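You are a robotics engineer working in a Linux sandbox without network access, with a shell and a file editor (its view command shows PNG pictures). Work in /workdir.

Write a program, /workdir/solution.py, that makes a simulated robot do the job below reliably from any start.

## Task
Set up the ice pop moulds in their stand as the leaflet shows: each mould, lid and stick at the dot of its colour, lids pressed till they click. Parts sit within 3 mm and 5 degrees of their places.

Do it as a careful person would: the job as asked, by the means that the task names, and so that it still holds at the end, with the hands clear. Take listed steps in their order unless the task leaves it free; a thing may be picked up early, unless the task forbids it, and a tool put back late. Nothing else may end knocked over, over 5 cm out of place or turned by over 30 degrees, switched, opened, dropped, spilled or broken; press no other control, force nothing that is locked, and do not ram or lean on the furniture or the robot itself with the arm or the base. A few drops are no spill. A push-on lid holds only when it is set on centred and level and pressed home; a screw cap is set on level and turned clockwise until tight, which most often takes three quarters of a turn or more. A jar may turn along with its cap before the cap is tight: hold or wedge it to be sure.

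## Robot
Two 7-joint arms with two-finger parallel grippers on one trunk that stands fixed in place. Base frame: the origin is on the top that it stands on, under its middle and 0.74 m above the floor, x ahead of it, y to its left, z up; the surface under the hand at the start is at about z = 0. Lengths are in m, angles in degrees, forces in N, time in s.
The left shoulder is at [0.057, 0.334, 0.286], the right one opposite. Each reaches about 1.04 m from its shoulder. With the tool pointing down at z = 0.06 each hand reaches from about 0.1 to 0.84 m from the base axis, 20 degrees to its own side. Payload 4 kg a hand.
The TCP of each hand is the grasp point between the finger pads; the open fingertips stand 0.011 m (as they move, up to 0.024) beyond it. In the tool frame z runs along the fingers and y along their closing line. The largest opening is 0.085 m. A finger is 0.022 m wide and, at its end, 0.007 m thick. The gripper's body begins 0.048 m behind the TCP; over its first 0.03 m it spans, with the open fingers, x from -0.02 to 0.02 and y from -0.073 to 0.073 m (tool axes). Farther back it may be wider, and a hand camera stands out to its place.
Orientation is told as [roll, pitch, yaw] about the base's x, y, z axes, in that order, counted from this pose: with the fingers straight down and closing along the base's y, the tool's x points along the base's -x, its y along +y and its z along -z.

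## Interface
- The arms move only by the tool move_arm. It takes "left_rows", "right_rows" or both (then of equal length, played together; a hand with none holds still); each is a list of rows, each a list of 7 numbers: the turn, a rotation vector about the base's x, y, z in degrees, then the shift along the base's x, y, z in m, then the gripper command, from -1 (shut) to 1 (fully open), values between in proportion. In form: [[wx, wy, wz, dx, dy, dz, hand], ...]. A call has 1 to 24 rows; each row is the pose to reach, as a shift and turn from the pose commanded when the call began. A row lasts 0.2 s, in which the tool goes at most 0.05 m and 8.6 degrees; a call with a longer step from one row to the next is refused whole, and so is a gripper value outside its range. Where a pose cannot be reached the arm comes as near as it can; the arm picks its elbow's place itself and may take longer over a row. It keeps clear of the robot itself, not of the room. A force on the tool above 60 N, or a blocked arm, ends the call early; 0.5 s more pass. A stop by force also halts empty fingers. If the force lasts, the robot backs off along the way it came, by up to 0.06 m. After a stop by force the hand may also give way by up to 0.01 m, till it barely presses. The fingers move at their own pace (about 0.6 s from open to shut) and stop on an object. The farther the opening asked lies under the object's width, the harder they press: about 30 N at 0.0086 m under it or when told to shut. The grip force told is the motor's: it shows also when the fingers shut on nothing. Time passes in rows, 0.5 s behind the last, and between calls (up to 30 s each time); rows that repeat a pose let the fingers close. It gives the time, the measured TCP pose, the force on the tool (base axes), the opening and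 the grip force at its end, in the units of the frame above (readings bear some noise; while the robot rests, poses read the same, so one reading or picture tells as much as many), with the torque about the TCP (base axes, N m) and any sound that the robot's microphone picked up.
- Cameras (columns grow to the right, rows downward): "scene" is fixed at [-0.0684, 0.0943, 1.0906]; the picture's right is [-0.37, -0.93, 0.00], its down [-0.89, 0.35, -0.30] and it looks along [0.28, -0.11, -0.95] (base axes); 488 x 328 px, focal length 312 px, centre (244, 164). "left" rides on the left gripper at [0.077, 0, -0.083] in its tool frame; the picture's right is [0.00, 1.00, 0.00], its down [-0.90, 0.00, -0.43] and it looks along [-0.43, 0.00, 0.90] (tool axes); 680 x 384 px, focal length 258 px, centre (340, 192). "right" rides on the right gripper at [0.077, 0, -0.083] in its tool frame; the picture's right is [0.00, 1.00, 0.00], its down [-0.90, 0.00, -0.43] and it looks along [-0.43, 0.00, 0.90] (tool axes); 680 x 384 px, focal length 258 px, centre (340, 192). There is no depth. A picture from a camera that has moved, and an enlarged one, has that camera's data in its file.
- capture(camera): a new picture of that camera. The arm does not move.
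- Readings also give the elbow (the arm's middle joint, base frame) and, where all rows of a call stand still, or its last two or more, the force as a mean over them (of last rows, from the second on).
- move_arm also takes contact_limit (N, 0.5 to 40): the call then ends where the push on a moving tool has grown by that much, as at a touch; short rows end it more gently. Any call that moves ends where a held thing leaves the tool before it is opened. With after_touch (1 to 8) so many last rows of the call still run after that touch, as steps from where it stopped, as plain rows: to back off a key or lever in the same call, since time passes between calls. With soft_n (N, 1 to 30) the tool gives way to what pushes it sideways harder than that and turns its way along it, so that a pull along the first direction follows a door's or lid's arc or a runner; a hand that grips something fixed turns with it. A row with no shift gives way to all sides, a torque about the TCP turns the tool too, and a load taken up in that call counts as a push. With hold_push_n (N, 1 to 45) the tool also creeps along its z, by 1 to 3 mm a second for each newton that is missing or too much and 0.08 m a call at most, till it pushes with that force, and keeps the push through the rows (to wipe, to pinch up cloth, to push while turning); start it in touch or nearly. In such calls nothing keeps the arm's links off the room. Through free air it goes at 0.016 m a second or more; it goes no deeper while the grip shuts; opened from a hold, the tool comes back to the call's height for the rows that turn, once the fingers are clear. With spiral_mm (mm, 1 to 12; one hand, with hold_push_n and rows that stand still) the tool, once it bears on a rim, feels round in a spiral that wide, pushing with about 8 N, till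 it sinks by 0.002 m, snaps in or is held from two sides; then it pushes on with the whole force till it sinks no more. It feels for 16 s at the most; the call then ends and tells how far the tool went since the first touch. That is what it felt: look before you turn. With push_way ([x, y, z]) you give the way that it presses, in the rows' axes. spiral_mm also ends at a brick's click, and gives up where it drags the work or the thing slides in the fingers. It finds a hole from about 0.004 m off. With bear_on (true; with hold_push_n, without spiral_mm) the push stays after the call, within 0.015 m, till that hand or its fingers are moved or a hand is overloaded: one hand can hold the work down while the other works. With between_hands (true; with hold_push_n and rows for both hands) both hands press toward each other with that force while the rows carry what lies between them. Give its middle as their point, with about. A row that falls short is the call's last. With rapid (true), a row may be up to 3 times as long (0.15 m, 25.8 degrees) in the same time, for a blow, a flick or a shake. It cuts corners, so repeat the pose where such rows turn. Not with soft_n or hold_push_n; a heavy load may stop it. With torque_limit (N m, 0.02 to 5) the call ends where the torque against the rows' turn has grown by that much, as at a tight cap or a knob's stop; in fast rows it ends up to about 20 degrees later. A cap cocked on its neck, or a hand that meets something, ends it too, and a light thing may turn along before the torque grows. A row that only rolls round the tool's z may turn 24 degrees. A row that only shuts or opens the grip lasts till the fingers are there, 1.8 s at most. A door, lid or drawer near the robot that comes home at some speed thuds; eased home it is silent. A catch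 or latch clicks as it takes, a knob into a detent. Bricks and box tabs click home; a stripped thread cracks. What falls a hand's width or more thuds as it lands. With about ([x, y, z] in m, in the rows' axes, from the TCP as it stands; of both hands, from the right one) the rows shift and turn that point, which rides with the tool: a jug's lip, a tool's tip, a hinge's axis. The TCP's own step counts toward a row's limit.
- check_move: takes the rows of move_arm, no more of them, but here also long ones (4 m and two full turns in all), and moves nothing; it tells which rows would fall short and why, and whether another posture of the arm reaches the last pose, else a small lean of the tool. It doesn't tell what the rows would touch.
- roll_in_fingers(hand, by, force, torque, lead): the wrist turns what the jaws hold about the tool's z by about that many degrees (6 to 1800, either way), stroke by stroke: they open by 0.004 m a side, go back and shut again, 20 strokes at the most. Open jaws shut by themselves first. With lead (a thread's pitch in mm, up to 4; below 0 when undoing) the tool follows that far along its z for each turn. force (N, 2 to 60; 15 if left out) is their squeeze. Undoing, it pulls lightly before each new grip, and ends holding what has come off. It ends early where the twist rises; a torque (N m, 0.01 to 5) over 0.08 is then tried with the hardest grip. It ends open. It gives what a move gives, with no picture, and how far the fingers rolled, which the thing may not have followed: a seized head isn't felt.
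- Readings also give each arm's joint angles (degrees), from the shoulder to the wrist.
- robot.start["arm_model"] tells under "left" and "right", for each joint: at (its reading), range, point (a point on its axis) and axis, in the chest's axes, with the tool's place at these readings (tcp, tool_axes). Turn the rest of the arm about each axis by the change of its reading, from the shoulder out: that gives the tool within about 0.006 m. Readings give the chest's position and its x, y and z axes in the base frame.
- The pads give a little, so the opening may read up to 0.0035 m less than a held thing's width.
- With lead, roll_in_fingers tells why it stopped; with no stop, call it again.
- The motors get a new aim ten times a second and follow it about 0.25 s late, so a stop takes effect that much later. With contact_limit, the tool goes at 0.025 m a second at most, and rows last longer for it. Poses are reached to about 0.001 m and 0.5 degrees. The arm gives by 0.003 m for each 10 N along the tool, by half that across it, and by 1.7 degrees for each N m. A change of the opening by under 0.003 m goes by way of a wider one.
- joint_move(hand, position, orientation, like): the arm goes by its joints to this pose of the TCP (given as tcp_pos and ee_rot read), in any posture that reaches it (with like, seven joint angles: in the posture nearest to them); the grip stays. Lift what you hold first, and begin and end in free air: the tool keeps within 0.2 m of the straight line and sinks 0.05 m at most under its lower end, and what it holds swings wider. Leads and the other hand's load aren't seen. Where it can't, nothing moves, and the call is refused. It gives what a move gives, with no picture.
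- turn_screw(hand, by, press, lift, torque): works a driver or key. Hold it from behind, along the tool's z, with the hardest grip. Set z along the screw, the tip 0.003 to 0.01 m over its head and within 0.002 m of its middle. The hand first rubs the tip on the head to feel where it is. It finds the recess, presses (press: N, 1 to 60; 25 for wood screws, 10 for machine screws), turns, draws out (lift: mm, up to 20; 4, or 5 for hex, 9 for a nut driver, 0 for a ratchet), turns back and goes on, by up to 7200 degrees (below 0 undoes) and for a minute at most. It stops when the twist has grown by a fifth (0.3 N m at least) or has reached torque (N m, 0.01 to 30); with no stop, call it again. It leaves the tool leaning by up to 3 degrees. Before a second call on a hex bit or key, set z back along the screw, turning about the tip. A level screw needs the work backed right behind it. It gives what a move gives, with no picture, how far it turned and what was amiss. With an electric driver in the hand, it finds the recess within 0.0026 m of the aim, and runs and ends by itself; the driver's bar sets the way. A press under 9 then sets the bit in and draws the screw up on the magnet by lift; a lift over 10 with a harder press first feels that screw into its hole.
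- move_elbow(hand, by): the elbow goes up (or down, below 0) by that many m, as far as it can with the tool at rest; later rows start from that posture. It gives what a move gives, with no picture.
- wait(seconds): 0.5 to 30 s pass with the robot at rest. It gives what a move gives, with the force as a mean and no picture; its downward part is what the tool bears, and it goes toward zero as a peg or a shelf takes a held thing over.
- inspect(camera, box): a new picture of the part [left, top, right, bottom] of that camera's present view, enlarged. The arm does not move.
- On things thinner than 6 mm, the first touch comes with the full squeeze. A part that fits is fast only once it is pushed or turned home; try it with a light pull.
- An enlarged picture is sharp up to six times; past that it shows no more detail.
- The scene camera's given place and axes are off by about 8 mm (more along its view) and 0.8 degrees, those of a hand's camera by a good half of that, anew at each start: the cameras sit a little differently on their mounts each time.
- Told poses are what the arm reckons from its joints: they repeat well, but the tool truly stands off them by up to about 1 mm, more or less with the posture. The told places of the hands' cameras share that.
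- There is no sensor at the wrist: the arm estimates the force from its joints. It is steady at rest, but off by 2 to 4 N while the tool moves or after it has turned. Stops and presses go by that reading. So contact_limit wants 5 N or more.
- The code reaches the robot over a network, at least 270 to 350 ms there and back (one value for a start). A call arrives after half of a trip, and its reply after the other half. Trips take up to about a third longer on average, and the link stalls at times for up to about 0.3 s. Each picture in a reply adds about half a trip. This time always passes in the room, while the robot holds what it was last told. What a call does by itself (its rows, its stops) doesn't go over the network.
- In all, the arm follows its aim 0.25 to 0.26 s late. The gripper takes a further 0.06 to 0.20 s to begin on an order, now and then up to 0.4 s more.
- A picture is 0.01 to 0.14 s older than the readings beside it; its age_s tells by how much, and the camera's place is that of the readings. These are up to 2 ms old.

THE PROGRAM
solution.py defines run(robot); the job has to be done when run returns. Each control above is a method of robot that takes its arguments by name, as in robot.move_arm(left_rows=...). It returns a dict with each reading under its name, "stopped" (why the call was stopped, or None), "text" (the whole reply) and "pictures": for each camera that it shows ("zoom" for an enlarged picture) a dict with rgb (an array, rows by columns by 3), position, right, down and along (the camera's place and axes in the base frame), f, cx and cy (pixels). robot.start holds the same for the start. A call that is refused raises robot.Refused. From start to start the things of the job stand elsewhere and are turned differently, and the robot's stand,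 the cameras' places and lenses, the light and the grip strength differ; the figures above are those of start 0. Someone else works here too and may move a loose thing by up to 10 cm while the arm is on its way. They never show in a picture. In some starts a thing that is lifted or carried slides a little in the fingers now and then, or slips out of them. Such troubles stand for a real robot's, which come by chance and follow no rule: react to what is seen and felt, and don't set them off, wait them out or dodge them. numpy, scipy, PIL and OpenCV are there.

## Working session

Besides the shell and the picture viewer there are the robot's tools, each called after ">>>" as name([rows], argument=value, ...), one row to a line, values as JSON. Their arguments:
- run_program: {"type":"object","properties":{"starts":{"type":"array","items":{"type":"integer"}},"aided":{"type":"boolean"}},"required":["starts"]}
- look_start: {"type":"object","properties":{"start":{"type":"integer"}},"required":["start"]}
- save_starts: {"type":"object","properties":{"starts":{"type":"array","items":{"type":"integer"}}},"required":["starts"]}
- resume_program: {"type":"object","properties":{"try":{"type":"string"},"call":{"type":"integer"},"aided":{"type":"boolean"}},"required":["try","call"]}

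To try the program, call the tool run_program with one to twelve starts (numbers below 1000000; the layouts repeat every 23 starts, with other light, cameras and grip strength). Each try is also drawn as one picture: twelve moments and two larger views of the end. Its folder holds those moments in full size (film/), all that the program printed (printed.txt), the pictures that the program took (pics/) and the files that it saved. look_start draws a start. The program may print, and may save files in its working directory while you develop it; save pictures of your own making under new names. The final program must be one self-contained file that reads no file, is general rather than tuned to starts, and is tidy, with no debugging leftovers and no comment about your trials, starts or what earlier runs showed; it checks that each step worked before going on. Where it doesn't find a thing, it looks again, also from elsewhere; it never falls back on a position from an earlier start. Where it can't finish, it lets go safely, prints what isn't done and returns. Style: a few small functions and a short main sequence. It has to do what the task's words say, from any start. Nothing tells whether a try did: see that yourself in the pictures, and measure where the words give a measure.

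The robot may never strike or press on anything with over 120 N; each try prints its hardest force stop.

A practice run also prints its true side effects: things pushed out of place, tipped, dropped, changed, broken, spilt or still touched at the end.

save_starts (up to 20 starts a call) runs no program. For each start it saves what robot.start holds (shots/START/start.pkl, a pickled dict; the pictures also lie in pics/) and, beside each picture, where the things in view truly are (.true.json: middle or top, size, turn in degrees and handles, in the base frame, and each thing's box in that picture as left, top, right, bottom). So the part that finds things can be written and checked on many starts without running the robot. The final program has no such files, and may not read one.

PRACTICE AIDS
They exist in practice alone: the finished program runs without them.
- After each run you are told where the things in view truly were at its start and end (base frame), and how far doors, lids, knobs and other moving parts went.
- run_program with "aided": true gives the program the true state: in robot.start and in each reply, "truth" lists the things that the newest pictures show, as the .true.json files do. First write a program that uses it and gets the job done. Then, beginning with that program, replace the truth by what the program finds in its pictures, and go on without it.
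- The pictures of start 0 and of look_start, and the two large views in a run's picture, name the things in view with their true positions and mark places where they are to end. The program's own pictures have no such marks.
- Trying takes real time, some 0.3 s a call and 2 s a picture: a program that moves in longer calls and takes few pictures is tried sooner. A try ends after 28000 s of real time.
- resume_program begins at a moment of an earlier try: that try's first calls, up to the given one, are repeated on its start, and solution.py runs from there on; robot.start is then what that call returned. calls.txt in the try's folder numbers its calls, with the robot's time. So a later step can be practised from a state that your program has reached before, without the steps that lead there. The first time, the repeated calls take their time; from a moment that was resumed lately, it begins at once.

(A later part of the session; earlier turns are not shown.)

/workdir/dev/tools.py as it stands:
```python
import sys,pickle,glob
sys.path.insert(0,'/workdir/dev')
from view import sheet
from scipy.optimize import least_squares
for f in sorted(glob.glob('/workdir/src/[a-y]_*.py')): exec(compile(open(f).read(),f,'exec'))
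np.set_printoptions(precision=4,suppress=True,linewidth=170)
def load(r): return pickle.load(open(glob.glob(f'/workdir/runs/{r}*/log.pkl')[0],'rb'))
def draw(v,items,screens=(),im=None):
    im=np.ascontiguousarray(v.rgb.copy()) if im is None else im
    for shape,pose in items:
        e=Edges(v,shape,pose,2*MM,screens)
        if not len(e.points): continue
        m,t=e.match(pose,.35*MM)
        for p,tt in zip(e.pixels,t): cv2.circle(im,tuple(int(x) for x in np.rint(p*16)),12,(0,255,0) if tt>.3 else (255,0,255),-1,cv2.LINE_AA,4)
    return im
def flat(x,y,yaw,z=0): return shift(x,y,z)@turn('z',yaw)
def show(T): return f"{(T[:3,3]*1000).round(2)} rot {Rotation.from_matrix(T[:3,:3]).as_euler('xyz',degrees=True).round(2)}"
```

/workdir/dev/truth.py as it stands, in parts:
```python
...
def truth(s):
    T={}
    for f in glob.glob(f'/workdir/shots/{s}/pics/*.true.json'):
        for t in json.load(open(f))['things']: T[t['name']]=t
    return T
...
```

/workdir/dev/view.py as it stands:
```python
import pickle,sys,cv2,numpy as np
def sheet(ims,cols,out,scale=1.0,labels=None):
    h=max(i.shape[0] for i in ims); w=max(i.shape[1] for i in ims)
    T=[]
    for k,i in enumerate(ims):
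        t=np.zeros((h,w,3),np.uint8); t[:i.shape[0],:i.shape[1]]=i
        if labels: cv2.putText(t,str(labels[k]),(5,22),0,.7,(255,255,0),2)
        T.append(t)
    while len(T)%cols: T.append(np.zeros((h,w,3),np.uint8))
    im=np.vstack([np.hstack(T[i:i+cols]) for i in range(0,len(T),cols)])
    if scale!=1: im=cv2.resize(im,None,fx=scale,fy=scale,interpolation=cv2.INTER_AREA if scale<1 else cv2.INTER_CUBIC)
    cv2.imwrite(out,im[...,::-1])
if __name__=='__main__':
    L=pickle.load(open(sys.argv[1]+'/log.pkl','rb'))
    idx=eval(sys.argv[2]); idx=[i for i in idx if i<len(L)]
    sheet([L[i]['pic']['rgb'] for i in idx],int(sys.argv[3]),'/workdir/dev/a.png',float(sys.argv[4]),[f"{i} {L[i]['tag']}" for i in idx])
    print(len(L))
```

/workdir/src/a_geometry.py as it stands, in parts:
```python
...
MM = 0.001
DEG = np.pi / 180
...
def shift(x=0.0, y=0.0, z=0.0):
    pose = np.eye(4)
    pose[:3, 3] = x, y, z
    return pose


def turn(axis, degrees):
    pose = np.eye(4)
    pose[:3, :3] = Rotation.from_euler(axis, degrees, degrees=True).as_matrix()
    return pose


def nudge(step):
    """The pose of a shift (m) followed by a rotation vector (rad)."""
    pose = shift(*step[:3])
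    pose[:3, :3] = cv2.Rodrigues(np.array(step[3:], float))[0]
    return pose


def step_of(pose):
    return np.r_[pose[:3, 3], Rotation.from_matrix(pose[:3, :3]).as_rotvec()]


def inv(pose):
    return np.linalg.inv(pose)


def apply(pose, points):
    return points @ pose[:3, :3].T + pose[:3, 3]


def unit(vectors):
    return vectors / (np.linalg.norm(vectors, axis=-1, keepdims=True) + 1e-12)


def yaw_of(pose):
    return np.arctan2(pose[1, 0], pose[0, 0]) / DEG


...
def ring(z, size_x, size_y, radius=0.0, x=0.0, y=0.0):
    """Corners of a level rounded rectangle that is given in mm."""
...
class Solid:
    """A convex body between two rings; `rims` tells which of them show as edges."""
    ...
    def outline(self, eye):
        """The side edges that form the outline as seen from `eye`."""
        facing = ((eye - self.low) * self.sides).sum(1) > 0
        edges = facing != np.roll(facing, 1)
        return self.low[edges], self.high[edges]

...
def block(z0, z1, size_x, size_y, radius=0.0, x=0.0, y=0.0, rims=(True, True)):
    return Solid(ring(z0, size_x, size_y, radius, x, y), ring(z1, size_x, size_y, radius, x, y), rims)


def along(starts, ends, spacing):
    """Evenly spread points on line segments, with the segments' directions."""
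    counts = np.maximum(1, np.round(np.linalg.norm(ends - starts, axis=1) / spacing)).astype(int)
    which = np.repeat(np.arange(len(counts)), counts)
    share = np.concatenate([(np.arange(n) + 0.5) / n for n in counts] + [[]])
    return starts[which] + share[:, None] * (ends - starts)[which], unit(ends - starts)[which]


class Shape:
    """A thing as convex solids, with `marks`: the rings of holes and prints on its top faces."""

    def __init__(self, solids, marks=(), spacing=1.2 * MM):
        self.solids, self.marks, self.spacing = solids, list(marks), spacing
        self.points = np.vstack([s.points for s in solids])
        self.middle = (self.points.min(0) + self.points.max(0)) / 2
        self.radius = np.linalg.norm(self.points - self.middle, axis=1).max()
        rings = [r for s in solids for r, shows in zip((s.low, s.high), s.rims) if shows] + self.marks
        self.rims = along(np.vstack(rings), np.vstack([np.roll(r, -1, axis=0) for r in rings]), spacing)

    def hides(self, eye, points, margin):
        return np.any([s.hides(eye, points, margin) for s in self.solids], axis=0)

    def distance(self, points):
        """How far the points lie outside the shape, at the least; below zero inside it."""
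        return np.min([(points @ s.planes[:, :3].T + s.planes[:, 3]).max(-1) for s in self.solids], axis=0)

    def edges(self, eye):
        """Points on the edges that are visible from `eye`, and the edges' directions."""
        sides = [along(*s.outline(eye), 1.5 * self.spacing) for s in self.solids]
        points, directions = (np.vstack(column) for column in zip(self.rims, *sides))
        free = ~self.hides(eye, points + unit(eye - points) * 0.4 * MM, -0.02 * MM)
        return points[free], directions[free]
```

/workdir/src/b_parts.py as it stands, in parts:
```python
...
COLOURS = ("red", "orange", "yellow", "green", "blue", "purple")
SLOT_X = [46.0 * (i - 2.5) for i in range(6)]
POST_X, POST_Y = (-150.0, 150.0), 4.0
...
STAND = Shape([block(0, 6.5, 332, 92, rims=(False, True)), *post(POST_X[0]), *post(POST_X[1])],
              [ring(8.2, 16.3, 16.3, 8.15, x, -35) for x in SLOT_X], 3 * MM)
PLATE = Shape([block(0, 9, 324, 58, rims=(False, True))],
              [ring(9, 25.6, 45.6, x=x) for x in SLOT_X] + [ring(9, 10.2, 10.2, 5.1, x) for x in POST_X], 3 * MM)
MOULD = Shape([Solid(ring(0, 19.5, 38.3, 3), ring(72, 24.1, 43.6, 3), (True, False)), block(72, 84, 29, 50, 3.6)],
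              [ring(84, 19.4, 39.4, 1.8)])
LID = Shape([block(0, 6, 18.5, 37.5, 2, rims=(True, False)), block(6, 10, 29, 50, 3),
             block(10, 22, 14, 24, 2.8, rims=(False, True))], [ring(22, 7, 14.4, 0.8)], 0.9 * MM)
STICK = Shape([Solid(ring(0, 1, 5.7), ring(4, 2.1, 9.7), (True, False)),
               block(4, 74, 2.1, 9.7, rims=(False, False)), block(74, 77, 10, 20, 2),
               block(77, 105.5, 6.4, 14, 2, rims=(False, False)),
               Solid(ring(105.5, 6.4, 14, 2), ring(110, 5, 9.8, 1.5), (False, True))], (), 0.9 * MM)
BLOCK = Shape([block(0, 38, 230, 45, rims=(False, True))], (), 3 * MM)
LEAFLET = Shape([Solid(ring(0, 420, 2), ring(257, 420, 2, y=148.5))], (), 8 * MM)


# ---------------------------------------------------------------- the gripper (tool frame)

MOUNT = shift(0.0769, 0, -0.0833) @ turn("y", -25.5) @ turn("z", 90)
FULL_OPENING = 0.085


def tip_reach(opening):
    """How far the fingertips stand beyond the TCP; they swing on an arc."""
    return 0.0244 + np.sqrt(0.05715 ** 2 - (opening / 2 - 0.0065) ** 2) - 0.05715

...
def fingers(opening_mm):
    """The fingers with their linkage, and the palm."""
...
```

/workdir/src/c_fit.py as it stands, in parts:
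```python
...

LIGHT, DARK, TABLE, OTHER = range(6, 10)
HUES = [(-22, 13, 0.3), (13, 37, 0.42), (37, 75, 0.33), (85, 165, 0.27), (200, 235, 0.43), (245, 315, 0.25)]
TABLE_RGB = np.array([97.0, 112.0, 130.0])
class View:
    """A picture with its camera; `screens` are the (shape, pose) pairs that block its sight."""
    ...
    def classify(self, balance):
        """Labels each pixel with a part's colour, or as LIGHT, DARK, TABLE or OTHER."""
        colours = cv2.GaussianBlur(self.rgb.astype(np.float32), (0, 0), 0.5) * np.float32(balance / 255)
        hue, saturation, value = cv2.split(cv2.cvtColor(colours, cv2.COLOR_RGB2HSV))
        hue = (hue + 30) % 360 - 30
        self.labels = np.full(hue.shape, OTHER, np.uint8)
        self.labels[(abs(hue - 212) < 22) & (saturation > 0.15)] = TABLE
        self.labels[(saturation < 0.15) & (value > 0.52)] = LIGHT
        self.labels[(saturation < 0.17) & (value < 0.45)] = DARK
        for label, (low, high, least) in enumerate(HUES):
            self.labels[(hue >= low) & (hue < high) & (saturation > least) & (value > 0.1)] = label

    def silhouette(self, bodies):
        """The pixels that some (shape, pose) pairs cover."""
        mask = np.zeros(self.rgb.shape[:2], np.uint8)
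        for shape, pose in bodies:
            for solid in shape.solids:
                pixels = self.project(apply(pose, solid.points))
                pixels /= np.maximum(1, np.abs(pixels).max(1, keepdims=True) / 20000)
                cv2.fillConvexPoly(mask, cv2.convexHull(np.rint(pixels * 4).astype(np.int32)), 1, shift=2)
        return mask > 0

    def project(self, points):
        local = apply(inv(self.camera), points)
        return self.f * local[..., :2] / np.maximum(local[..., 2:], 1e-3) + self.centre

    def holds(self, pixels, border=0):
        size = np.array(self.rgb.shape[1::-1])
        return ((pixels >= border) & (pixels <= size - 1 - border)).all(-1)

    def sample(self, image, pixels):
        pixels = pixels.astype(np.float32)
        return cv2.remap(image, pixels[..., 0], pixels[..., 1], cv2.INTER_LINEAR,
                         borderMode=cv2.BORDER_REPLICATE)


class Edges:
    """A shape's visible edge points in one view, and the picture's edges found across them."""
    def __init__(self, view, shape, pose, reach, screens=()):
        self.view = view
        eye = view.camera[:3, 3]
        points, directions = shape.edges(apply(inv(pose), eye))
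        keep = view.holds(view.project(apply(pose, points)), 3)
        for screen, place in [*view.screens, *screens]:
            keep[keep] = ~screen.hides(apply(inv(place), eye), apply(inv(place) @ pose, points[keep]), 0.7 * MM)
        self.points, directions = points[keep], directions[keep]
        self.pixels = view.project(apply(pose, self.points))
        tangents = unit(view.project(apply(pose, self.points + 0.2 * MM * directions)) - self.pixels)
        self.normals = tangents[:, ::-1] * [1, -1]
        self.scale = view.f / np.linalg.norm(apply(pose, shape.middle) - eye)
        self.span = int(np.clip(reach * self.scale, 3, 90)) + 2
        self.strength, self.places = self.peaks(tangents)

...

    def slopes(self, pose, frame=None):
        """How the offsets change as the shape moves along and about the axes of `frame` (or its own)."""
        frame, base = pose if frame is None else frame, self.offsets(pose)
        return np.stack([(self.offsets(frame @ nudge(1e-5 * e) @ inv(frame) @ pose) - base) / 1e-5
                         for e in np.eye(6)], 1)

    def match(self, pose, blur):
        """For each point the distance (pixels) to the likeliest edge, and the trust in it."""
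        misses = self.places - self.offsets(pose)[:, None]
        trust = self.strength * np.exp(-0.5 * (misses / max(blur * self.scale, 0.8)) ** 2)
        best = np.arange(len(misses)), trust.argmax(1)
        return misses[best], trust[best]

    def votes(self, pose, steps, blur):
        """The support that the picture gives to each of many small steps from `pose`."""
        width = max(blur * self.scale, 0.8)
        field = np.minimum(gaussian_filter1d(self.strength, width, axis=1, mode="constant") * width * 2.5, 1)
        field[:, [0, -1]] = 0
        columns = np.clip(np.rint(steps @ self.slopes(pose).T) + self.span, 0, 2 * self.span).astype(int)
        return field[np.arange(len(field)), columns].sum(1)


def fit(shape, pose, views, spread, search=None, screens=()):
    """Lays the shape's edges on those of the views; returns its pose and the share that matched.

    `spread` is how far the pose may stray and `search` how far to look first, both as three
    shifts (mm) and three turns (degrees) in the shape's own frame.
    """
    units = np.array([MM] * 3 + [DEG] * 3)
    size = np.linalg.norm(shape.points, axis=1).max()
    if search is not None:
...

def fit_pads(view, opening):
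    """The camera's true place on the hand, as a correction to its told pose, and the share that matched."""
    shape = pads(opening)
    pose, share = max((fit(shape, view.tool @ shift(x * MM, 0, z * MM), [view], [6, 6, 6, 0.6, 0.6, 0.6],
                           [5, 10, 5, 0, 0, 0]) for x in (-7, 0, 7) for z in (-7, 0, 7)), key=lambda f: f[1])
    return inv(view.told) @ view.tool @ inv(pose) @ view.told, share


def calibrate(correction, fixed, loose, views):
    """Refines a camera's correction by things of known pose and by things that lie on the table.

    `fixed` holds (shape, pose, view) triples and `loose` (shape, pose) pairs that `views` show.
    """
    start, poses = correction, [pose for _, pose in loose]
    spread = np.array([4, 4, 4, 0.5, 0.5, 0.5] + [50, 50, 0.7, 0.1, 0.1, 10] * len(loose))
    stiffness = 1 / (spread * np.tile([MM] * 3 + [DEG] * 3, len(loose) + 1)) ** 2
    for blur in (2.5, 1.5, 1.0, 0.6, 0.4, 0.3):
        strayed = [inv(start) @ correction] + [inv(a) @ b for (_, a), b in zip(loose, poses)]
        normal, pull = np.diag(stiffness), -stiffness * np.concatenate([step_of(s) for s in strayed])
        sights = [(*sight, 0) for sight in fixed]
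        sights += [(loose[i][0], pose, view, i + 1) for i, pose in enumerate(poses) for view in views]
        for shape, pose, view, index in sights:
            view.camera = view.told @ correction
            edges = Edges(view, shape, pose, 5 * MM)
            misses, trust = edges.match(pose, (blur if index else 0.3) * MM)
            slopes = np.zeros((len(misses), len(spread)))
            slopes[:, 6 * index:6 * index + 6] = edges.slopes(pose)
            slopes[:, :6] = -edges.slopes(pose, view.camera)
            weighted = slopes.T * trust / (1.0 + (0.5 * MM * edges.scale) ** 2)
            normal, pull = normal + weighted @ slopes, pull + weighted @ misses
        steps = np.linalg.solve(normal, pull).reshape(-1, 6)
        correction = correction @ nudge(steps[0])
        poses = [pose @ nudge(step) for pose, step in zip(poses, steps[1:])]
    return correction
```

```bash
cd /workdir && python3 - <<'E'
a=open('src/a_geometry.py').read()
old=a[a.index('class Shape:'):]
new='''class Shape:
    """A thing as convex solids, with `marks`: the rings of holes and prints on its top faces."""

    def __init__(self, solids, marks=(), spacing=1.2 * MM):
        self.solids, self.marks, self.spacing = solids, list(marks), spacing
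        self.points = np.vstack([s.points for s in solids])
        self.middle = (self.points.min(0) + self.points.max(0)) / 2
        self.half = np.ptp(self.points, axis=0) / 2
        self.radius = np.linalg.norm(self.half)
        rings = [r for s in solids for r, shows in zip((s.low, s.high), s.rims) if shows] + self.marks
        self.rims = along(np.vstack(rings), np.vstack([np.roll(r, -1, axis=0) for r in rings]), spacing)

    def hides(self, eye, points, margin):
        return np.any([s.hides(eye, points, margin) for s in self.solids], axis=0)

    def distance(self, points):
        """How far the points lie outside the shape, at the least; below zero inside it."""
        return np.min([(points @ s.planes[:, :3].T + s.planes[:, 3]).max(-1) for s in self.solids], axis=0)

    def edges(self, eye):
        """Points on the edges that are visible from `eye`, and the edges' directions."""
        sides = [along(*s.outline(eye), 1.5 * self.spacing) for s in self.solids]
        points, directions = (np.vstack(column) for column in zip(self.rims, *sides))
        free = ~self.hides(eye, points + unit(eye - points) * 0.4 * MM, -0.02 * MM)
        return points[free], directions[free]

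    @functools.cached_property
    def skin(self):
        """Points all over the surface; the thinner a solid, the closer they lie."""
        points = []
        for s in self.solids:
            spacing = np.clip(0.45 * np.ptp(s.points, axis=0).min(), 6 * MM, 18 * MM)
            for share in np.linspace(0, 1, int(np.linalg.norm(s.high - s.low, axis=1).max() / spacing) + 2):
                level = s.low + share * (s.high - s.low)
                points += [level, along(level, np.roll(level, -1, axis=0), spacing)[0], level.mean(0)]
        return np.vstack(points)

    @functools.cached_property
    def core(self):
        """Points spread through the inside."""
        points = self.middle + self.half * np.random.default_rng(0).uniform(-1, 1, (20000, 3))
        return points[self.distance(points) < -0.8 * MM][:150]
'''
a=a.replace(old,new)
a=a.replace('''def yaw_of(pose):''','''def raised(pose, height):
    return shift(z=height) @ pose


def yaw_of(pose):''')
open('src/a_geometry.py','w').write(a)

b=open('src/b_parts.py').read()
b=b.replace('''BLOCK = Shape([block(0, 38, 230, 45, rims=(False, True))], (), 3 * MM)
LEAFLET = Shape([Solid(ring(0, 420, 2), ring(257, 420, 2, y=148.5))], (), 8 * MM)
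''','''BLOCK = Shape([block(0, 38.5, 217, 40.4, rims=(False, True))], (), 3 * MM)
LEAFLET = Shape([Solid(ring(0, 421, 1), ring(264, 421, 1, y=149))], (), 8 * MM)

DOTS = np.array([[x, -35, 8.2] for x in SLOT_X]) * MM
PLATE_SEAT = shift(0, POST_Y * MM, 74 * MM)
RACK = Shape(STAND.solids + [block(74, 83, 324, 58, y=POST_Y, rims=(False, True))],
             STAND.marks + [apply(PLATE_SEAT, mark) for mark in PLATE.marks], 3 * MM)
STICK_BEDS = [shift(x * MM, 0, 5 * MM) for x in np.linspace(-91.5, 91.5, 6)]
''')
b=b.replace('''# ---------------------------------------------------------------- the gripper (tool frame)
''','''# ---------------------------------------------------------------- the robot's own bodies (mm)
''')
b=b.replace('''FULL_OPENING = 0.085
''','''FULL_OPENING = 0.085
HAND_BACK = Shape([block(-165, -90, 78, 78, 39), block(-116, -75, 66, 28, x=66), block(-120, -75, 30, 44, x=-45),
                   block(-166, -129, 52, 92, x=55)])
COLUMNS = [(Shape([block(0, 125, 110, 110, 55), block(125, 1100, 44, 44, 22)]), np.eye(4)),
           *[(Shape([block(0, 150, 96, 96, 48), block(150, 340, 112, 112, 56)]), shift(0.06, y)) for y in (0.33, -0.33)]]
''')
open('src/b_parts.py','w').write(b)

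c=open('src/c_fit.py').read()
c=c.replace('''LIGHT, DARK, TABLE, OTHER = range(6, 10)
HUES = [(-22, 13, 0.3), (13, 37, 0.42), (37, 75, 0.33), (85, 165, 0.27), (200, 235, 0.43), (245, 315, 0.25)]''','''WOOD, LIGHT, DARK, TABLE, OTHER = range(6, 11)
HUES = [(-22, 13, 0.3), (13, 37, 0.4), (37, 75, 0.33), (85, 165, 0.27), (200, 235, 0.36), (245, 315, 0.25)]''')
c=c.replace('''or as LIGHT, DARK, TABLE or OTHER''','''or as WOOD, LIGHT, DARK, TABLE or OTHER''')
c=c.replace('''(value > 0.1)] = label
''','''(value > 0.1)] = label
        self.labels[(abs(hue - 33) < 4.5) & (abs(saturation - 0.38) < 0.14)] = WOOD
''')
c=c.replace('''    def sample(self, image, pixels):''','''    def shows(self, points, screens=()):
        """Which of the points lie in the picture with nothing known in front of them."""
        eye, free = self.camera[:3, 3], self.holds(self.project(points), 3)
        rays = unit(points - eye)
        for shape, pose in [*self.screens, *screens]:
            near = free & (np.linalg.norm(np.cross(rays, apply(pose, shape.middle) - eye), axis=1) < shape.radius)
            if near.any():
                free[near] = ~shape.hides(apply(inv(pose), eye), apply(inv(pose), points[near]), 0.7 * MM)
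        return free

    def labels_at(self, points, screens=()):
        columns, rows = np.rint(self.project(points[self.shows(points, screens)])).astype(int).T
        return self.labels[rows, columns]

    def sample(self, image, pixels):''')
old=c[c.index('        eye = view.camera[:3, 3]\n        points, directions'):c.index('        self.points, directions = points[keep]')]
c=c.replace(old,'''        eye = view.camera[:3, 3]
        points, directions = shape.edges(apply(inv(pose), eye))
        keep = view.shows(apply(pose, points), screens)
''')
open('src/c_fit.py','w').write(c)
E
cat > src/e_search.py <<'E'


# ---------------------------------------------------------------- finding things

SEARCH_AREA = (-0.06, 0.98, -0.76, 0.76)


class Thing:
    """A thing in the room; `paints` are the labels of its pixels, `pose` is None while it is not found."""

    def __init__(self, name, shape, paints):
        self.name, self.shape, self.paints = name, shape, paints
        self.pose = None

    def paint_seen(self, pose, views, screens):
        """The share of its inside that shows its paint at this pose, and the number of points in sight."""
        labels = np.concatenate([view.labels_at(apply(pose, self.shape.core), screens) for view in views])
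        hits = np.isin(labels, self.paints)
        return hits.sum() / max(np.where(hits | (labels >= WOOD), 1, 0.4).sum(), 1), len(labels)


def paint_shares(views, masks, xs, ys, z):
    """For each point of a level grid, the share of the views that show a paint in line with it."""
    step, total = xs[1] - xs[0], 0
    for view, mask in zip(views, masks):
        plane = inv(view.camera)[:3] @ np.array([[0, step, xs[0]], [step, 0, ys[0]], [0, 0, z], [0, 0, 1]])
        lens = np.array([[view.f, 0, view.centre[0]], [0, view.f, view.centre[1]], [0, 0, 1]])
        total = total + cv2.warpPerspective(mask, lens @ plane, (len(ys), len(xs)),
                                            flags=cv2.INTER_LINEAR | cv2.WARP_INVERSE_MAP)
    return total[..., 0] / (total[..., 1] + 0.7)


def paint_masks(paints, views, screens):
    """For each view, where it shows the paints, and how much each pixel has to say on that."""
    masks = []
    for view in views:
        seen, hit = ~view.silhouette(view.screens + screens), np.isin(view.labels, paints)
        masks.append(np.float32(np.dstack([hit & seen, np.where(hit | (view.labels >= WOOD), 1, 0.4) * seen])))
    return masks


def stencils(shape, rest, levels, step, yaws):
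    """Level slices of a shape at each yaw, weighing +1 in all inside it and -1 in all around it."""
    reach = int(np.linalg.norm(apply(rest, shape.points)[:, :2], axis=1).max() / step) + 4
    offsets = step * np.arange(-reach, reach + 1)
    points = np.stack(np.meshgrid(offsets, offsets, levels, indexing="ij"), -1)
    distance = shape.distance(apply(inv(rest), points)) / step
    inside, around = np.clip(0.6 - distance, 0, 1), (distance > 1) & (distance < 3.5)
    weights = np.float32(inside / inside.sum() - around / around.sum())
    return np.array([cv2.warpAffine(weights, cv2.getRotationMatrix2D((reach, reach), yaw, 1), weights.shape[:2])
                     for yaw in yaws])


def likely_poses(thing, views, rests, screens):
    """The few poses, best first, at which a thing would account for its paint, lying in one of the `rests`."""
    masks = paint_masks(thing.paints, views, screens)
    step = max(4 * MM, thing.shape.radius / 24)
    xs, ys = np.arange(*SEARCH_AREA[:2], step), np.arange(*SEARCH_AREA[2:], step)
    yaws = np.linspace(0, 360, 2 * int(2.4 * thing.shape.radius / step), endpoint=False)
    found = []
    for rest in rests:
        heights = apply(rest, thing.shape.points)[:, 2]
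        levels = np.r_[heights.min() + np.ptp(heights) * np.linspace(0.07, 0.93, 5), heights.max() + 3 * step]
        shares = np.float32([paint_shares(views, masks, xs, ys, z) for z in levels])
        kernels = stencils(thing.shape, rest, levels, step, yaws).transpose(0, 3, 1, 2)
        promise = sum(cv2.filter2D(s, -1, k, borderType=cv2.BORDER_CONSTANT) for s, k in zip(shares, kernels.mean(0)))
        i, j = np.unravel_index(np.argsort(-promise, axis=None)[:2000], promise.shape)
        size = kernels.shape[-1]
        padded = np.pad(shares, [(0, 0)] + [(size // 2, size // 2)] * 2)
        patches = np.lib.stride_tricks.sliding_window_view(padded, kernels.shape[1:])[0, i, j]
        scores = np.tensordot(patches, kernels, ([1, 2, 3], [1, 2, 3]))
        for _ in range(3):
            n, k = np.unravel_index(scores.argmax(), scores.shape)
            found.append((scores[n, k], shift(xs[i[n]], ys[j[n]]) @ turn("z", yaws[k]) @ rest))
            scores[np.hypot(i - i[n], j - j[n]) < 7] = -1
    best = max(score for score, _ in found)
    return [pose for score, pose in sorted(found, key=lambda f: -f[0])[:4] if score > max(0.7 * best, 0.12)]


def settle(shape, pose, views, reach, angle, screens=()):
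    """Fits a thing that lies on something level; it may be `reach` (mm) and `angle` off in that plane."""
    level = shift(*pose[:3, 3]) @ turn("z", yaw_of(pose))
    return fit(shape, pose, views, [reach, reach, 0.7, 0.3, 0.3, angle], [reach, reach, 0, 0, 0, angle], screens, level)


def best_match(thing, guesses, views, screens):
    """The fitted guess that the views bear out best, or None if they bear out none."""
    reach = max(7.0, thing.shape.radius / MM / 12)
    angle = min(14.0, 1.2 * reach * MM / np.linalg.norm(thing.shape.half[:2]) / DEG)
    best, best_merit = None, 0.0
    for guess in guesses:
        if thing.paint_seen(guess, views, screens)[0] > 0.2:
            pose, share = settle(thing.shape, guess, views, reach, angle, screens)
            paint, count = thing.paint_seen(pose, views, screens)
            if share > 0.35 and paint > 0.45 and count > 100 and share * paint > best_merit:
                best, best_merit = pose, share * paint
    return best


def read_dots(stand_pose, views, screens):
    """For each colour the number of the slot that has its dot; None if the dots don't show clearly."""
    spots = np.vstack([ring(0, 7, 7, 3.5)[::3], [[0, 0, 0]]])
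    votes = np.array([np.bincount(np.concatenate([v.labels_at(apply(stand_pose, dot + spots), screens)
                                                  for v in views]), minlength=OTHER + 1)[:6] for dot in DOTS]).T
    colours, slots = linear_sum_assignment(-votes)
    return slots if (votes[colours, slots] > 0.6 * votes.sum(0)[slots] + 2).sum() >= 5 else None


def table_outline(views):
    """The sides of the table top as seen, as rows (a, b, c) with a x + b y + c below zero on it."""
    xs, ys = np.arange(-0.2, 1.1, 0.01), np.arange(-1.0, 1.0, 0.01)
    top = np.uint8(paint_shares(views, paint_masks([TABLE], views, COLUMNS), xs, ys, 0) > 0.45)
    i, j = np.nonzero(cv2.erode(top, np.ones((3, 3), np.uint8)))
    return ConvexHull(np.vstack([np.c_[xs[i], ys[j]], [[-0.1, 0.42], [-0.1, -0.42]]])).equations


def colour_balance(views):
    """The gains that give the table top, which fills most of these views, its usual colour."""
    grid = np.stack(np.meshgrid(np.arange(0.1, 0.5, 0.01), np.arange(-0.45, 0.45, 0.01), 0), -1).reshape(-1, 3)
    colours = np.vstack([v.sample(v.smooth, v.project(grid)[:, None])[v.shows(grid), 0] for v in views])
    usual = np.median(colours, axis=0)
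    for _ in range(3):
        tint = np.linalg.norm(unit(colours) - unit(usual), axis=1)
        usual = np.median(colours[tint <= np.median(tint)], axis=0)
    return TABLE_RGB / usual
E
python3 - <<'E'
c=open('/workdir/src/c_fit.py').read()
old=c[c.index('def fit(shape'):c.index('def fit_pads')]
new='''def fit(shape, pose, views, spread, search=None, screens=(), frame=None):
    """Lays the shape's edges on those of the views; returns its pose and the share that matched.

    `spread` is how far the pose may stray and `search` how far to look first, both as three
    shifts (mm) and three turns (degrees) in `frame`, or else in the shape's own frame.
    """
    units = np.array([MM] * 3 + [DEG] * 3)
    frame = pose if frame is None else frame
    offset = inv(frame) @ pose
    if search is not None:
        search = np.array(search) * units
        arms = apply(offset, shape.points)
        travel = np.r_[search[:3], search[3:] * [np.abs(np.delete(arms, k, 1)).max() for k in range(3)]].max()
        count = 17 if np.count_nonzero(search) <= 3 else 9
        for zoom in (1.0, 3.0 / count):
            steps = np.stack(np.meshgrid(*[np.linspace(-s, s, count) * zoom if s else 0.0 for s in search]), -1)
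            steps = steps.reshape(-1, 6)
            votes = sum(Edges(v, shape, frame @ offset, 1.5 * zoom * travel, screens)
                        .votes(frame @ offset, frame, steps, zoom * travel / count) for v in views)
            frame = frame @ nudge(steps[np.argmax(votes - 1e-3 * np.linalg.norm(steps, axis=1))])
    start, stiffness = frame, 1 / np.maximum(np.array(spread) * units, 1e-7) ** 2
    for blurs in ([0.8, 0.8, 0.6, 0.5], [0.4, 0.3, 0.3, 0.2]):
        edges = [Edges(v, shape, frame @ offset, 2.5 * MM, screens) for v in views]
        for blur in blurs:
            normal, pull = np.diag(stiffness), -stiffness * step_of(inv(start) @ frame)
            for e in edges:
                misses, trust = e.match(frame @ offset, blur * MM)
                slopes = e.slopes(frame @ offset, frame)
                weighted = slopes.T * trust / (1.0 + (0.5 * MM * e.scale) ** 2)
                normal, pull = normal + weighted @ slopes, pull + weighted @ misses
            frame = frame @ nudge(np.linalg.solve(normal, pull))
    trust = np.concatenate([e.match(frame @ offset, 0.35 * MM)[1] for e in edges])
    return frame @ offset, (trust > 0.3).sum() / max(len(trust), 30)


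'''
c=c.replace(old,new)
old=c[c.index('    def slopes(self'):c.index('    def match(self')]
c=c.replace(old,'''    def slopes(self, pose, frame):
        """How the offsets change as the shape moves along and about the axes of `frame`."""
        points, camera = apply(pose, self.points), self.view.camera
        local = apply(inv(camera), points)
        across = np.c_[self.normals, -(self.normals * local[:, :2]).sum(1) / local[:, 2]] * self.view.f / local[:, 2:]
        across = across @ camera[:3, :3].T @ frame[:3, :3]
        return np.c_[across, np.cross(apply(inv(frame), points), across)]

''')
c=c.replace('def votes(self, pose, steps, blur):','def votes(self, pose, frame, steps, blur):').replace('self.slopes(pose).T','self.slopes(pose, frame).T').replace('= edges.slopes(pose)\n','= edges.slopes(pose, pose)\n')
c=c.replace('''        columns = np.clip(np.rint(steps @ self.slopes(pose, frame).T) + self.span, 0, 2 * self.span).astype(int)
        return field[np.arange(len(field)), columns].sum(1)''','''        columns = np.float32(steps) @ np.float32(self.slopes(pose, frame).T) + (self.span + 0.5)
        columns = np.clip(columns, 0, 2 * self.span).astype(np.int32)
        return np.float32(field).take(columns + np.arange(len(field)) * field.shape[1]).sum(1)''')
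open('/workdir/src/c_fit.py','w').write(c)
E
cat > dev/t5.py <<'E'
from tools import *
from truth import truth
import time
def getviews(s,run='009'):
    L=pickle.load(open(glob.glob(f'../runs/{run}*_start{s}/log.pkl')[0],'rb')); V=[]
    for h in ('left','right'):
        e=[e for e in L if e['tag']=='fingers' and e['cam']==h][0]; fv=View(e['pic']); cor,q=fit_pads(fv,e['w'])
        vs=[View(e['pic']) for e in L if e['tag']=='survey' and e['cam']==h]
        for v in vs: v.camera=v.told@cor; v.screens=[(fingers(50),v.tool)]
        bal=colour_balance(vs); print(h,round(q,2),bal)
        for v in vs: v.classify(bal)
        V+=vs
    return V
if __name__=='__main__':
  ims=[]
  for s in (0,7,13,15):
    t=time.time(); V=getviews(s); T=truth(s); known=list(COLUMNS); out=[]
    things=[Thing('leaflet',LEAFLET,[LIGHT]),Thing('slotted plate',PLATE,[LIGHT]),Thing('mould stand',STAND,[DARK]),Thing('block',BLOCK,[WOOD])]
    things+=[Thing(f'{c} {k}',sh,[i]) for k,sh in (('mould',MOULD),('stick',STICK),('lid',LID)) for i,c in enumerate(COLOURS)]
    for th in things:
        g=[things[3].pose@b for b in STICK_BEDS] if th.shape is STICK else likely_poses(th,V,[np.eye(4)],known)
        if th.shape is STAND: g+=[p@turn('z',180) for p in g]
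        p=best_match(th,g,V,known)
        if p is None: out.append(f'{th.name} MISSING'); continue
        e=''
        if th.name in T: tt=T[th.name]; e=f"{np.linalg.norm(p[:2,3]-tt['centre'][:2])*1000:.1f}mm {(yaw_of(p)-tt['yaw']+90)%180-90:.0f}d"
        out.append(f"{th.name} n{len(g)} {fit(th.shape,p,V,[0]*6,None,known)[1]:.2f}/{th.paint_seen(p,V,known)[0]:.2f} {e}")
        th.pose=p; known.append((th.shape,p))
    print(s,round(time.time()-t,1),read_dots(things[2].pose,V,[]),'; '.join(out)); O=table_outline(V)
    print('table',[round(float(min((-(O[:,:2]@[.3,0]+O[:,2])/np.maximum(O[:,:2]@d,1e-6)))),2) for d in ([1,0],[0,1],[0,-1])])
    ims+=[draw(V[i],known[3:]) for i in (1,5,7)]
  sheet(ims,3,'a.png')
E
cd dev && python3 t5.py
```

```text
left 0.91 [1.0182 1.019  1.03  ]
right 0.9 [0.9353 0.9316 0.9578]
0 17.0 [0 1 2 3 4 5] leaflet MISSING; slotted plate MISSING; mould stand n6 0.76/0.96 1.6mm 0d; block n3 0.85/0.69 ; red mould n1 0.92/0.87 1.7mm 0d; orange mould n1 0.90/0.96 1.3mm -1d; yellow mould n1 0.89/0.92 2.1mm 0d; green mould n1 0.85/0.96 0.9mm -0d; blue mould n1 0.88/0.90 1.9mm -1d; purple mould n2 0.82/0.99 0.9mm -0d; red stick n6 0.67/0.49 1.5mm 3d; orange stick n6 0.70/0.81 0.3mm 6d; yellow stick n6 0.75/0.87 0.9mm -2d; green stick n6 0.86/0.97 1.2mm 2d; blue stick n6 0.77/0.84 1.7mm 5d; purple stick n6 0.89/0.93 0.8mm 1d; red lid n1 0.90/1.00 1.2mm -0d; orange lid n1 0.86/0.99 1.4mm -0d; yellow lid n1 0.88/1.00 ; green lid n1 0.88/1.00 ; blue lid n1 0.93/1.00 ; purple lid n1 0.84/1.00 
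table [0.53, 0.47, 0.72]
left 0.89 [0.9734 0.9331 0.8686]
right 0.83 [0.9905 1.0334 1.0445]
7 15.6 [0 1 2 3 4 5] leaflet MISSING; slotted plate MISSING; mould stand n6 0.70/0.95 2.7mm 0d; block n3 0.73/0.72 ; red mould n1 0.80/0.93 2.2mm -0d; orange mould n1 0.88/0.97 3.0mm -1d; yellow mould n1 0.80/0.97 2.1mm 0d; green mould n1 0.77/0.99 2.2mm 0d; blue mould n1 0.74/0.96 2.2mm -0d; purple mould n1 0.82/0.99 2.1mm -1d; red stick n6 0.57/0.68 2.1mm -5d; orange stick n6 0.68/0.92 2.5mm -0d; yellow stick n6 0.93/0.92 2.8mm -2d; green stick n6 0.83/0.98 2.3mm 1d; blue stick n6 0.73/0.69 3.0mm -5d; purple stick n6 0.83/0.92 2.1mm -1d; red lid n1 0.88/1.00 1.8mm 0d; orange lid n1 0.79/0.99 1.7mm 1d; yellow lid n1 0.81/1.00 ; green lid n1 0.84/0.99 ; blue lid n1 0.82/0.99 ; purple lid n1 0.79/0.97 
table [0.53, 0.42, 0.78]
left 0.88 [0.9963 1.0003 0.994 ]
right 0.9 [1.1526 1.0918 1.0606]
13 17.4 [0 1 2 3 4 5] leaflet MISSING; slotted plate MISSING; mould stand n6 0.74/0.95 1.8mm 0d; block n3 0.78/0.76 ; red mould n2 0.86/0.94 0.3mm 0d; orange mould n1 0.92/0.92 2.1mm -0d; yellow mould n2 0.74/0.90 1.5mm -1d; green mould n2 0.87/0.93 2.3mm 0d; blue mould n1 0.78/0.98 1.2mm 0d; purple mould n2 0.74/0.95 2.1mm -1d; red stick n6 0.69/0.90 0.9mm 3d; orange stick n6 0.71/0.97 1.4mm -2d; yellow stick n6 0.82/0.97 0.3mm -0d; green stick n6 0.82/0.99 2.3mm 4d; blue stick n6 0.80/0.92 1.0mm -1d; purple stick n6 0.80/0.97 1.9mm -2d; red lid n1 0.89/1.00 1.3mm -0d; orange lid n1 0.91/1.00 1.2mm 0d; yellow lid n1 0.87/1.00 ; green lid n1 0.90/1.00 ; blue lid n1 0.86/1.00 ; purple lid n1 0.88/1.00 
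table [0.53, 0.67, 0.53]
left 0.88 [0.9605 0.9681 1.0038]
right 0.9 [1.0206 1.0278 1.0559]
15 13.5 [0 1 2 3 4 5] leaflet MISSING; slotted plate MISSING; mould stand n2 0.69/0.95 0.1mm 0d; block n3 0.61/0.91 ; red mould n1 0.78/0.92 1.8mm -0d; orange mould n1 0.75/0.84 1.3mm -0d; yellow mould n1 0.73/0.90 0.5mm 0d; green mould n1 0.72/0.95 0.3mm 0d; blue mould n1 0.73/0.91 1.2mm -0d; purple mould n1 0.73/0.91 2.6mm 0d; red stick n6 0.68/0.97 1.3mm -3d; orange stick n6 0.70/0.97 0.7mm -3d; yellow stick n6 0.72/0.97 1.3mm 4d; green stick n6 0.75/0.99 2.0mm 2d; blue stick n6 0.71/0.97 1.4mm 6d; purple stick n6 0.82/0.99 0.9mm 1d; red lid n1 0.73/1.00 1.0mm 0d; orange lid n1 0.72/1.00 1.9mm 0d; yellow lid n1 0.89/1.00 ; green lid n1 0.77/1.00 ; blue lid n1 0.68/1.00 ; purple lid n1 0.81/1.00 
table [0.72, 0.43, 0.47]
```

```bash
cd /workdir && python3 - <<'E'
a=open('src/a_geometry.py').read()
old=a[a.index('        points = self.middle + self.half * np.random'):]
new='''        volumes, random = np.array([ConvexHull(s.points).volume for s in self.solids]), np.random.default_rng(0)
        points = []
        for s in random.choice(self.solids, 150, p=volumes / volumes.sum()):
            level = s.low + random.uniform(0.1, 0.9) * (s.high - s.low)
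            rim = random.dirichlet([1, 1]) @ np.roll(level, random.integers(len(level)), axis=0)[:2]
            points.append(level.mean(0) + 0.85 * np.sqrt(random.uniform()) * (rim - level.mean(0)))
        return np.array(points)
'''
open('src/a_geometry.py','w').write(a.replace(old,new))
E
cd dev; cat > t6.py <<'E'
from t5 import *
for s in (0,7,13,15):
    V=getviews(s)
    for th in [Thing('leaflet',LEAFLET,[LIGHT]),Thing('slotted plate',PLATE,[LIGHT])]:
        for g in likely_poses(th,V,[np.eye(4)],COLUMNS):
            reach = max(7.0, th.shape.radius / MM / 12); angle = min(14.0, 1.2 * reach * MM / np.linalg.norm(th.shape.half[:2]) / DEG)
            p,q=settle(th.shape,g,V,reach,angle,COLUMNS)
            print(th.name,show(g),th.paint_seen(g,V,COLUMNS),show(p),round(q,2),th.paint_seen(p,V,COLUMNS))
E
python3 t6.py | sed 's/np.float64//g'
```

```text
left 0.91 [1.0182 1.019  1.03  ]
right 0.9 [0.9353 0.9316 0.9578]
leaflet [361.75 516.05   0.  ] rot [  0.   0. 180.] ((0.9266666666666666), 450) [338.99 500.72   0.29] rot [   0.35   -0.04 -179.77] 0.68 ((0.6111111111111112), 450)
leaflet [ 534.77 -154.41    0.  ] rot [  0.     0.   -85.26] ((0.7105809128630705), 400) [ 523.53 -163.18    1.23] rot [  0.42  -0.04 -85.26] 0.82 ((0.6577540106951871), 386)
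leaflet [ 632.1  -132.79    0.  ] rot [ 0.    0.   91.58] ((0.8846722523410547), 407) [ 657.14 -155.69   -0.09] rot [-0.05  0.03 94.82] 0.36 ((0.7127937336814621), 383)
slotted plate [282.99 529.65   0.  ] rot [0. 0. 0.] ((0.9982142857142857), 560) [278.62 518.53  -1.33] rot [ 0.12 -0.12  0.07] 0.27 ((0.8714285714285714), 560)
slotted plate [152.66 653.13   0.  ] rot [  0.     0.   -88.42] ((0.9717741935483871), 248) [155.13 657.85  -0.71] rot [  0.23   0.33 -90.46] 0.33 ((0.9641434262948207), 251)
slotted plate [152.66 598.25   0.  ] rot [  0.     0.   -91.58] ((0.8184818481848185), 303) [154.5  597.71  -1.46] rot [  0.12   0.2  -90.55] 0.28 ((0.8141025641025641), 312)
left 0.89 [0.9734 0.9331 0.8686]
right 0.83 [0.9905 1.0334 1.0445]
leaflet [156.28 548.5    0.  ] rot [  0.     0.   -88.42] ((0.8971291866028708), 255) [150.31 538.21  -0.44] rot [ -0.1   -0.01 -89.78] 0.41 ((0.8699254349627175), 245)
leaflet [145.47 624.2    0.  ] rot [  0.     0.   -88.42] ((0.9105779716466739), 184) [149.93 637.47  -0.02] rot [  0.01  -0.18 -89.21] 0.42 ((0.8494868871151653), 176)
leaflet [459.07 -89.53   0.  ] rot [  0.     0.   -88.42] ((0.39646749342352505), 561) [449.4  -87.25   1.82] rot [ -0.08  -0.13 -90.11] 0.88 ((0.36692223439211397), 570)
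slotted plate [152.66 605.11   0.  ] rot [ 0.    0.   91.58] ((1.0), 284) [153.61 594.75   0.42] rot [ 0.02  0.03 90.17] 0.3 ((1.0), 292)
slotted plate [289.85 474.78   0.  ] rot [0. 0. 0.] ((0.9982758620689656), 580) [286.44 463.84  -1.4 ] rot [ 0.29  0.28 -0.22] 0.27 ((0.8803418803418803), 585)
slotted plate [152.66 557.09   0.  ] rot [  0.     0.   -91.58] ((0.891566265060241), 332) [154.4  544.65  -1.  ] rot [  0.1    0.13 -91.01] 0.31 ((0.8431952662721893), 338)
left 0.88 [0.9963 1.0003 0.994 ]
right 0.9 [1.1526 1.0918 1.0606]
leaflet [469.89 202.45   0.  ] rot [  0.     0.   -94.74] ((0.6068376068376068), 378) [473.74 211.07   0.83] rot [  0.15  -0.01 -95.93] 0.94 ((0.5590778097982709), 368)
leaflet [469.89 126.75   0.  ] rot [  0.     0.   -91.58] ((0.5871886120996441), 473) [465.9  133.06   0.42] rot [  0.17  -0.23 -95.93] 0.56 ((0.5621033544877606), 461)
leaflet [621.28 170.01   0.  ] rot [ 0.    0.   82.11] ((0.9197707736389685), 349) [614.74 189.32   0.02] rot [ 0.04  0.05 85.67] 0.32 ((0.8909090909090909), 330)
slotted plate [289.85 728.59   0.  ] rot [0. 0. 0.] ((0.8679245283018868), 318) [277.22 717.23  -0.87] rot [0.09 0.32 0.53] 0.34 ((0.7522388059701492), 335)
slotted plate [344.73 728.59   0.  ] rot [0. 0. 0.] ((0.8625730994152047), 342) [347.46 718.15  -1.51] rot [ 0.1  -0.15  0.06] 0.34 ((0.7668393782383419), 386)
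slotted plate [392.75 728.59   0.  ] rot [0. 0. 0.] ((0.8594249201277955), 313) [393.99 718.33  -1.51] rot [ 0.09 -0.15  0.05] 0.33 ((0.7777777777777778), 360)
left 0.88 [0.9605 0.9681 1.0038]
right 0.9 [1.0206 1.0278 1.0559]
leaflet [394.19 105.12   0.  ] rot [0. 0. 0.] ((0.6850172036284016), 658) [396.    97.92   0.68] rot [-0.2  -0.13 -0.44] 0.73 ((0.6480891719745223), 652)
leaflet [469.89 105.12   0.  ] rot [0. 0. 0.] ((0.6399286987522281), 594) [485.47  97.42   0.27] rot [-0.24  0.12 -0.4 ] 0.45 ((0.5614973262032086), 565)
leaflet [318.49 115.94   0.  ] rot [ 0.    0.   -6.32] ((0.6510416666666667), 675) [335.12  98.45   0.  ] rot [-0.22 -0.21 -0.46] 0.49 ((0.5873493975903614), 688)
slotted plate [  49.76 -574.78    0.  ] rot [ 0.    0.   44.21] ((0.888), 250) [  51.68 -577.31   -0.03] rot [ 0.01  0.29 45.22] 0.06 ((0.8775510204081632), 245)
slotted plate [351.59 275.84   0.  ] rot [ 0.    0.   12.63] ((0.8527639507466597), 764) [356.2  271.23   0.83] rot [-0.05 -0.21 16.02] 0.2 ((0.8430973000509424), 787)
slotted plate [  97.78 -506.19    0.  ] rot [0.   0.   3.16] ((0.7147147147147147), 333) [ 109.15 -505.28   -0.67] rot [-0.11  0.01  0.4 ] 0.17 ((0.6564245810055865), 358)
```

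```bash
cd /workdir && python3 - <<'E'
c=open('src/c_fit.py').read()
old=c[c.index('        for shape, pose in bodies:\n            for solid'):c.index('        return mask > 0')]
c=c.replace(old,'''        for shape, pose in bodies:
            for solid in shape.solids:
                points = apply(pose, solid.points)
                depth = (points - self.camera[:3, 3]) @ self.camera[:3, 2] - 5 * MM
                i, j = np.nonzero((depth[:, None] > 0) & (depth <= 0))
                cuts = points[i] + (points[j] - points[i]) * (depth[i] / (depth[i] - depth[j]))[:, None]
                pixels = self.project(np.vstack([points[depth > 0], cuts]))
                if len(pixels):
                    hull = np.float32(cv2.convexHull(np.float32(pixels)))
                    area, hull = cv2.intersectConvexConvex(hull, frame)
                    if area > 0:
                        cv2.fillConvexPoly(mask, np.rint(hull * 4).astype(np.int32), 1, shift=2)
''')
c=c.replace('''        mask = np.zeros(self.rgb.shape[:2], np.uint8)
''','''        mask = np.zeros(self.rgb.shape[:2], np.uint8)
        frame = np.float32([[0, 0], [1, 0], [1, 1], [0, 1]]) * np.float32(mask.shape[::-1]) * 1.2 - 20
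''')
c=c.replace('WOOD, LIGHT, DARK, TABLE, OTHER = range(6, 11)','WOOD, LIGHT, GREY, DARK, TABLE, OTHER = range(6, 12)').replace('WOOD, LIGHT, DARK, TABLE or','WOOD, LIGHT, GREY, DARK, TABLE or')
c=c.replace('''        self.labels[(saturation < 0.15) & (value > 0.52)] = LIGHT
        self.labels[(saturation < 0.17) & (value < 0.45)] = DARK
''','''        self.labels[saturation < 0.17] = np.select([value > 0.5, value > 0.36], [LIGHT, GREY], DARK)[saturation < 0.17]
''')
open('src/c_fit.py','w').write(c)
e=open('src/e_search.py').read()
e=e.replace('def likely_poses(thing, views, rests, screens):','def likely_poses(thing, views, rests, screens, outline):')
e=e.replace('''    found = []
    for rest''','''    off_table = overhang(outline, np.stack(np.meshgrid(xs, ys, indexing="ij"), -1)) > 0.03 - 0.35 * thing.shape.radius
    found = []
    for rest''')
e=e.replace('np.argsort(-promise, axis=None)','np.argsort(off_table - promise, axis=None)')
e=e.replace('''def colour_balance''','''def overhang(outline, points):
    """How far the points lie beyond the table's sides."""
    return (points[..., :2] @ outline[:, :2].T + outline[:, 2]).max(-1)


def colour_balance''')
open('src/e_search.py','w').write(e)
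t=open('dev/t5.py').read()
t=t.replace("LEAFLET,[LIGHT]","LEAFLET,[LIGHT,GREY]").replace("[DARK]","[DARK,GREY]").replace("[np.eye(4)],known)","[np.eye(4)],known,O)").replace("out=[]","out=[]; O=table_outline(V)")
open('dev/t5.py','w').write(t)
E
cd dev; python3 t5.py | cut -c1-330
```

```text
left 0.91 [1.0182 1.019  1.03  ]
right 0.9 [0.9353 0.9316 0.9578]
0 18.0 [0 1 2 3 4 5] leaflet n3 0.83/0.81 ; slotted plate n3 0.99/0.47 1.4mm -0d; mould stand n6 0.76/0.96 1.6mm 0d; block n3 0.85/0.62 ; red mould n1 0.92/0.89 1.7mm 0d; orange mould n1 0.90/0.97 1.3mm -1d; yellow mould n1 0.89/0.94 2.1mm 0d; green mould n1 0.85/0.97 0.9mm -0d; blue mould n1 0.88/0.90 1.9mm -1d; purple mould n2
table [0.53, 0.47, 0.72]
left 0.89 [0.9734 0.9331 0.8686]
right 0.83 [0.9905 1.0334 1.0445]
7 15.7 [0 1 2 3 4 5] leaflet n3 0.88/0.73 ; slotted plate n3 0.49/0.50 72.7mm -0d; mould stand n6 0.70/0.96 2.7mm 0d; block n3 0.73/0.71 ; red mould n1 0.80/0.95 2.2mm -0d; orange mould n1 0.88/0.99 3.0mm -1d; yellow mould n1 0.80/0.98 2.1mm 0d; green mould n1 0.77/1.00 2.2mm 0d; blue mould n1 0.74/0.97 2.2mm -0d; purple mould n
table [0.53, 0.42, 0.78]
left 0.88 [0.9963 1.0003 0.994 ]
right 0.9 [1.1526 1.0918 1.0606]
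13 14.9 [0 1 2 3 4 5] leaflet n3 0.95/0.74 ; slotted plate n3 0.99/0.47 1.2mm -0d; mould stand n6 0.74/0.96 1.8mm 0d; block n3 0.78/0.72 ; red mould n2 0.86/0.95 0.3mm 0d; orange mould n1 0.92/0.91 2.1mm -0d; yellow mould n2 0.74/0.89 1.5mm -1d; green mould n2 0.87/0.94 2.3mm 0d; blue mould n1 0.78/0.99 1.2mm 0d; purple mould n2
table [0.53, 0.67, 0.53]
left 0.88 [0.9605 0.9681 1.0038]
right 0.9 [1.0206 1.0278 1.0559]
15 12.8 [0 1 2 3 4 5] leaflet n3 0.73/0.82 ; slotted plate n3 0.82/0.47 1.1mm 1d; mould stand n2 0.69/0.93 0.1mm 0d; block n3 0.61/0.85 ; red mould n1 0.78/0.95 1.8mm -0d; orange mould n1 0.75/0.87 1.3mm -0d; yellow mould n1 0.73/0.93 0.5mm 0d; green mould n1 0.72/0.98 0.3mm 0d; blue mould n1 0.73/0.94 1.3mm -0d; purple mould n1
table [0.72, 0.43, 0.47]
```

```bash
cd /workdir && df -h . | tail -1; ls runs/009_start0/pics | head -8; du -sh runs/009_start0/pics; python3 - <<'E'
from dev.tools import *
L=pickle.load(open('runs/009_start0/log.pkl','rb'))
f=sorted(glob.glob('runs/009_start0/pics/*.png')); print(len(f),f[:5])
for g in f[:5]: print(g,[np.abs(cv2.imread(g)[...,::-1].astype(int)-L[0]['pic']['rgb']).max()] if cv2.imread(g).shape==L[0]['pic']['rgb'].shape else '')
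print({k:v for k,v in L[0]['pic'].items() if k!='rgb'})
E
cat runs/007_start0/printed.txt | head -30 | cut -c1-700
```

```text
/dev/vda        252G  1.8G   80G   3% /
000_left.json
000_left.png
000_right.json
000_right.png
000_scene.json
000_scene.png
012_left.json
012_left.png
4.9M	runs/009_start0/pics
16 ['runs/009_start0/pics/000_left.png', 'runs/009_start0/pics/000_right.png', 'runs/009_start0/pics/000_scene.png', 'runs/009_start0/pics/012_left.png', 'runs/009_start0/pics/014_left.png']
runs/009_start0/pics/000_left.png [np.int64(200)]
runs/009_start0/pics/000_right.png [np.int64(234)]
runs/009_start0/pics/000_scene.png 
runs/009_start0/pics/012_left.png [np.int64(0)]
runs/009_start0/pics/014_left.png [np.int64(200)]
{'position': array([0.3611, 0.2539, 0.4638]), 'right': array([-1.    , -0.0006,  0.0016]), 'down': array([0.0002, 0.9022, 0.4312]), 'along': array([-0.0018,  0.4312, -0.9022]), 'f': 257.9, 'cx': 340.0, 'cy': 192.0, 'age_s': 0.038}
 t 66.7 [0.2804, 0.0999, 0.2007] [0.2, 60.0, 90.1] F [-0.7, 0.7, -2.7] w 0.0 22.1 q [-58.5, 61.0, -82.4, 145.0, 7.7, 7.9, 74.4] None
STOP None ['left hand out of reach, approached as far as the arm can: row 1 (row 1: joint 4 at its end (1 is at the shoulder); short by 0.02 m and 0.0 degrees)']
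```

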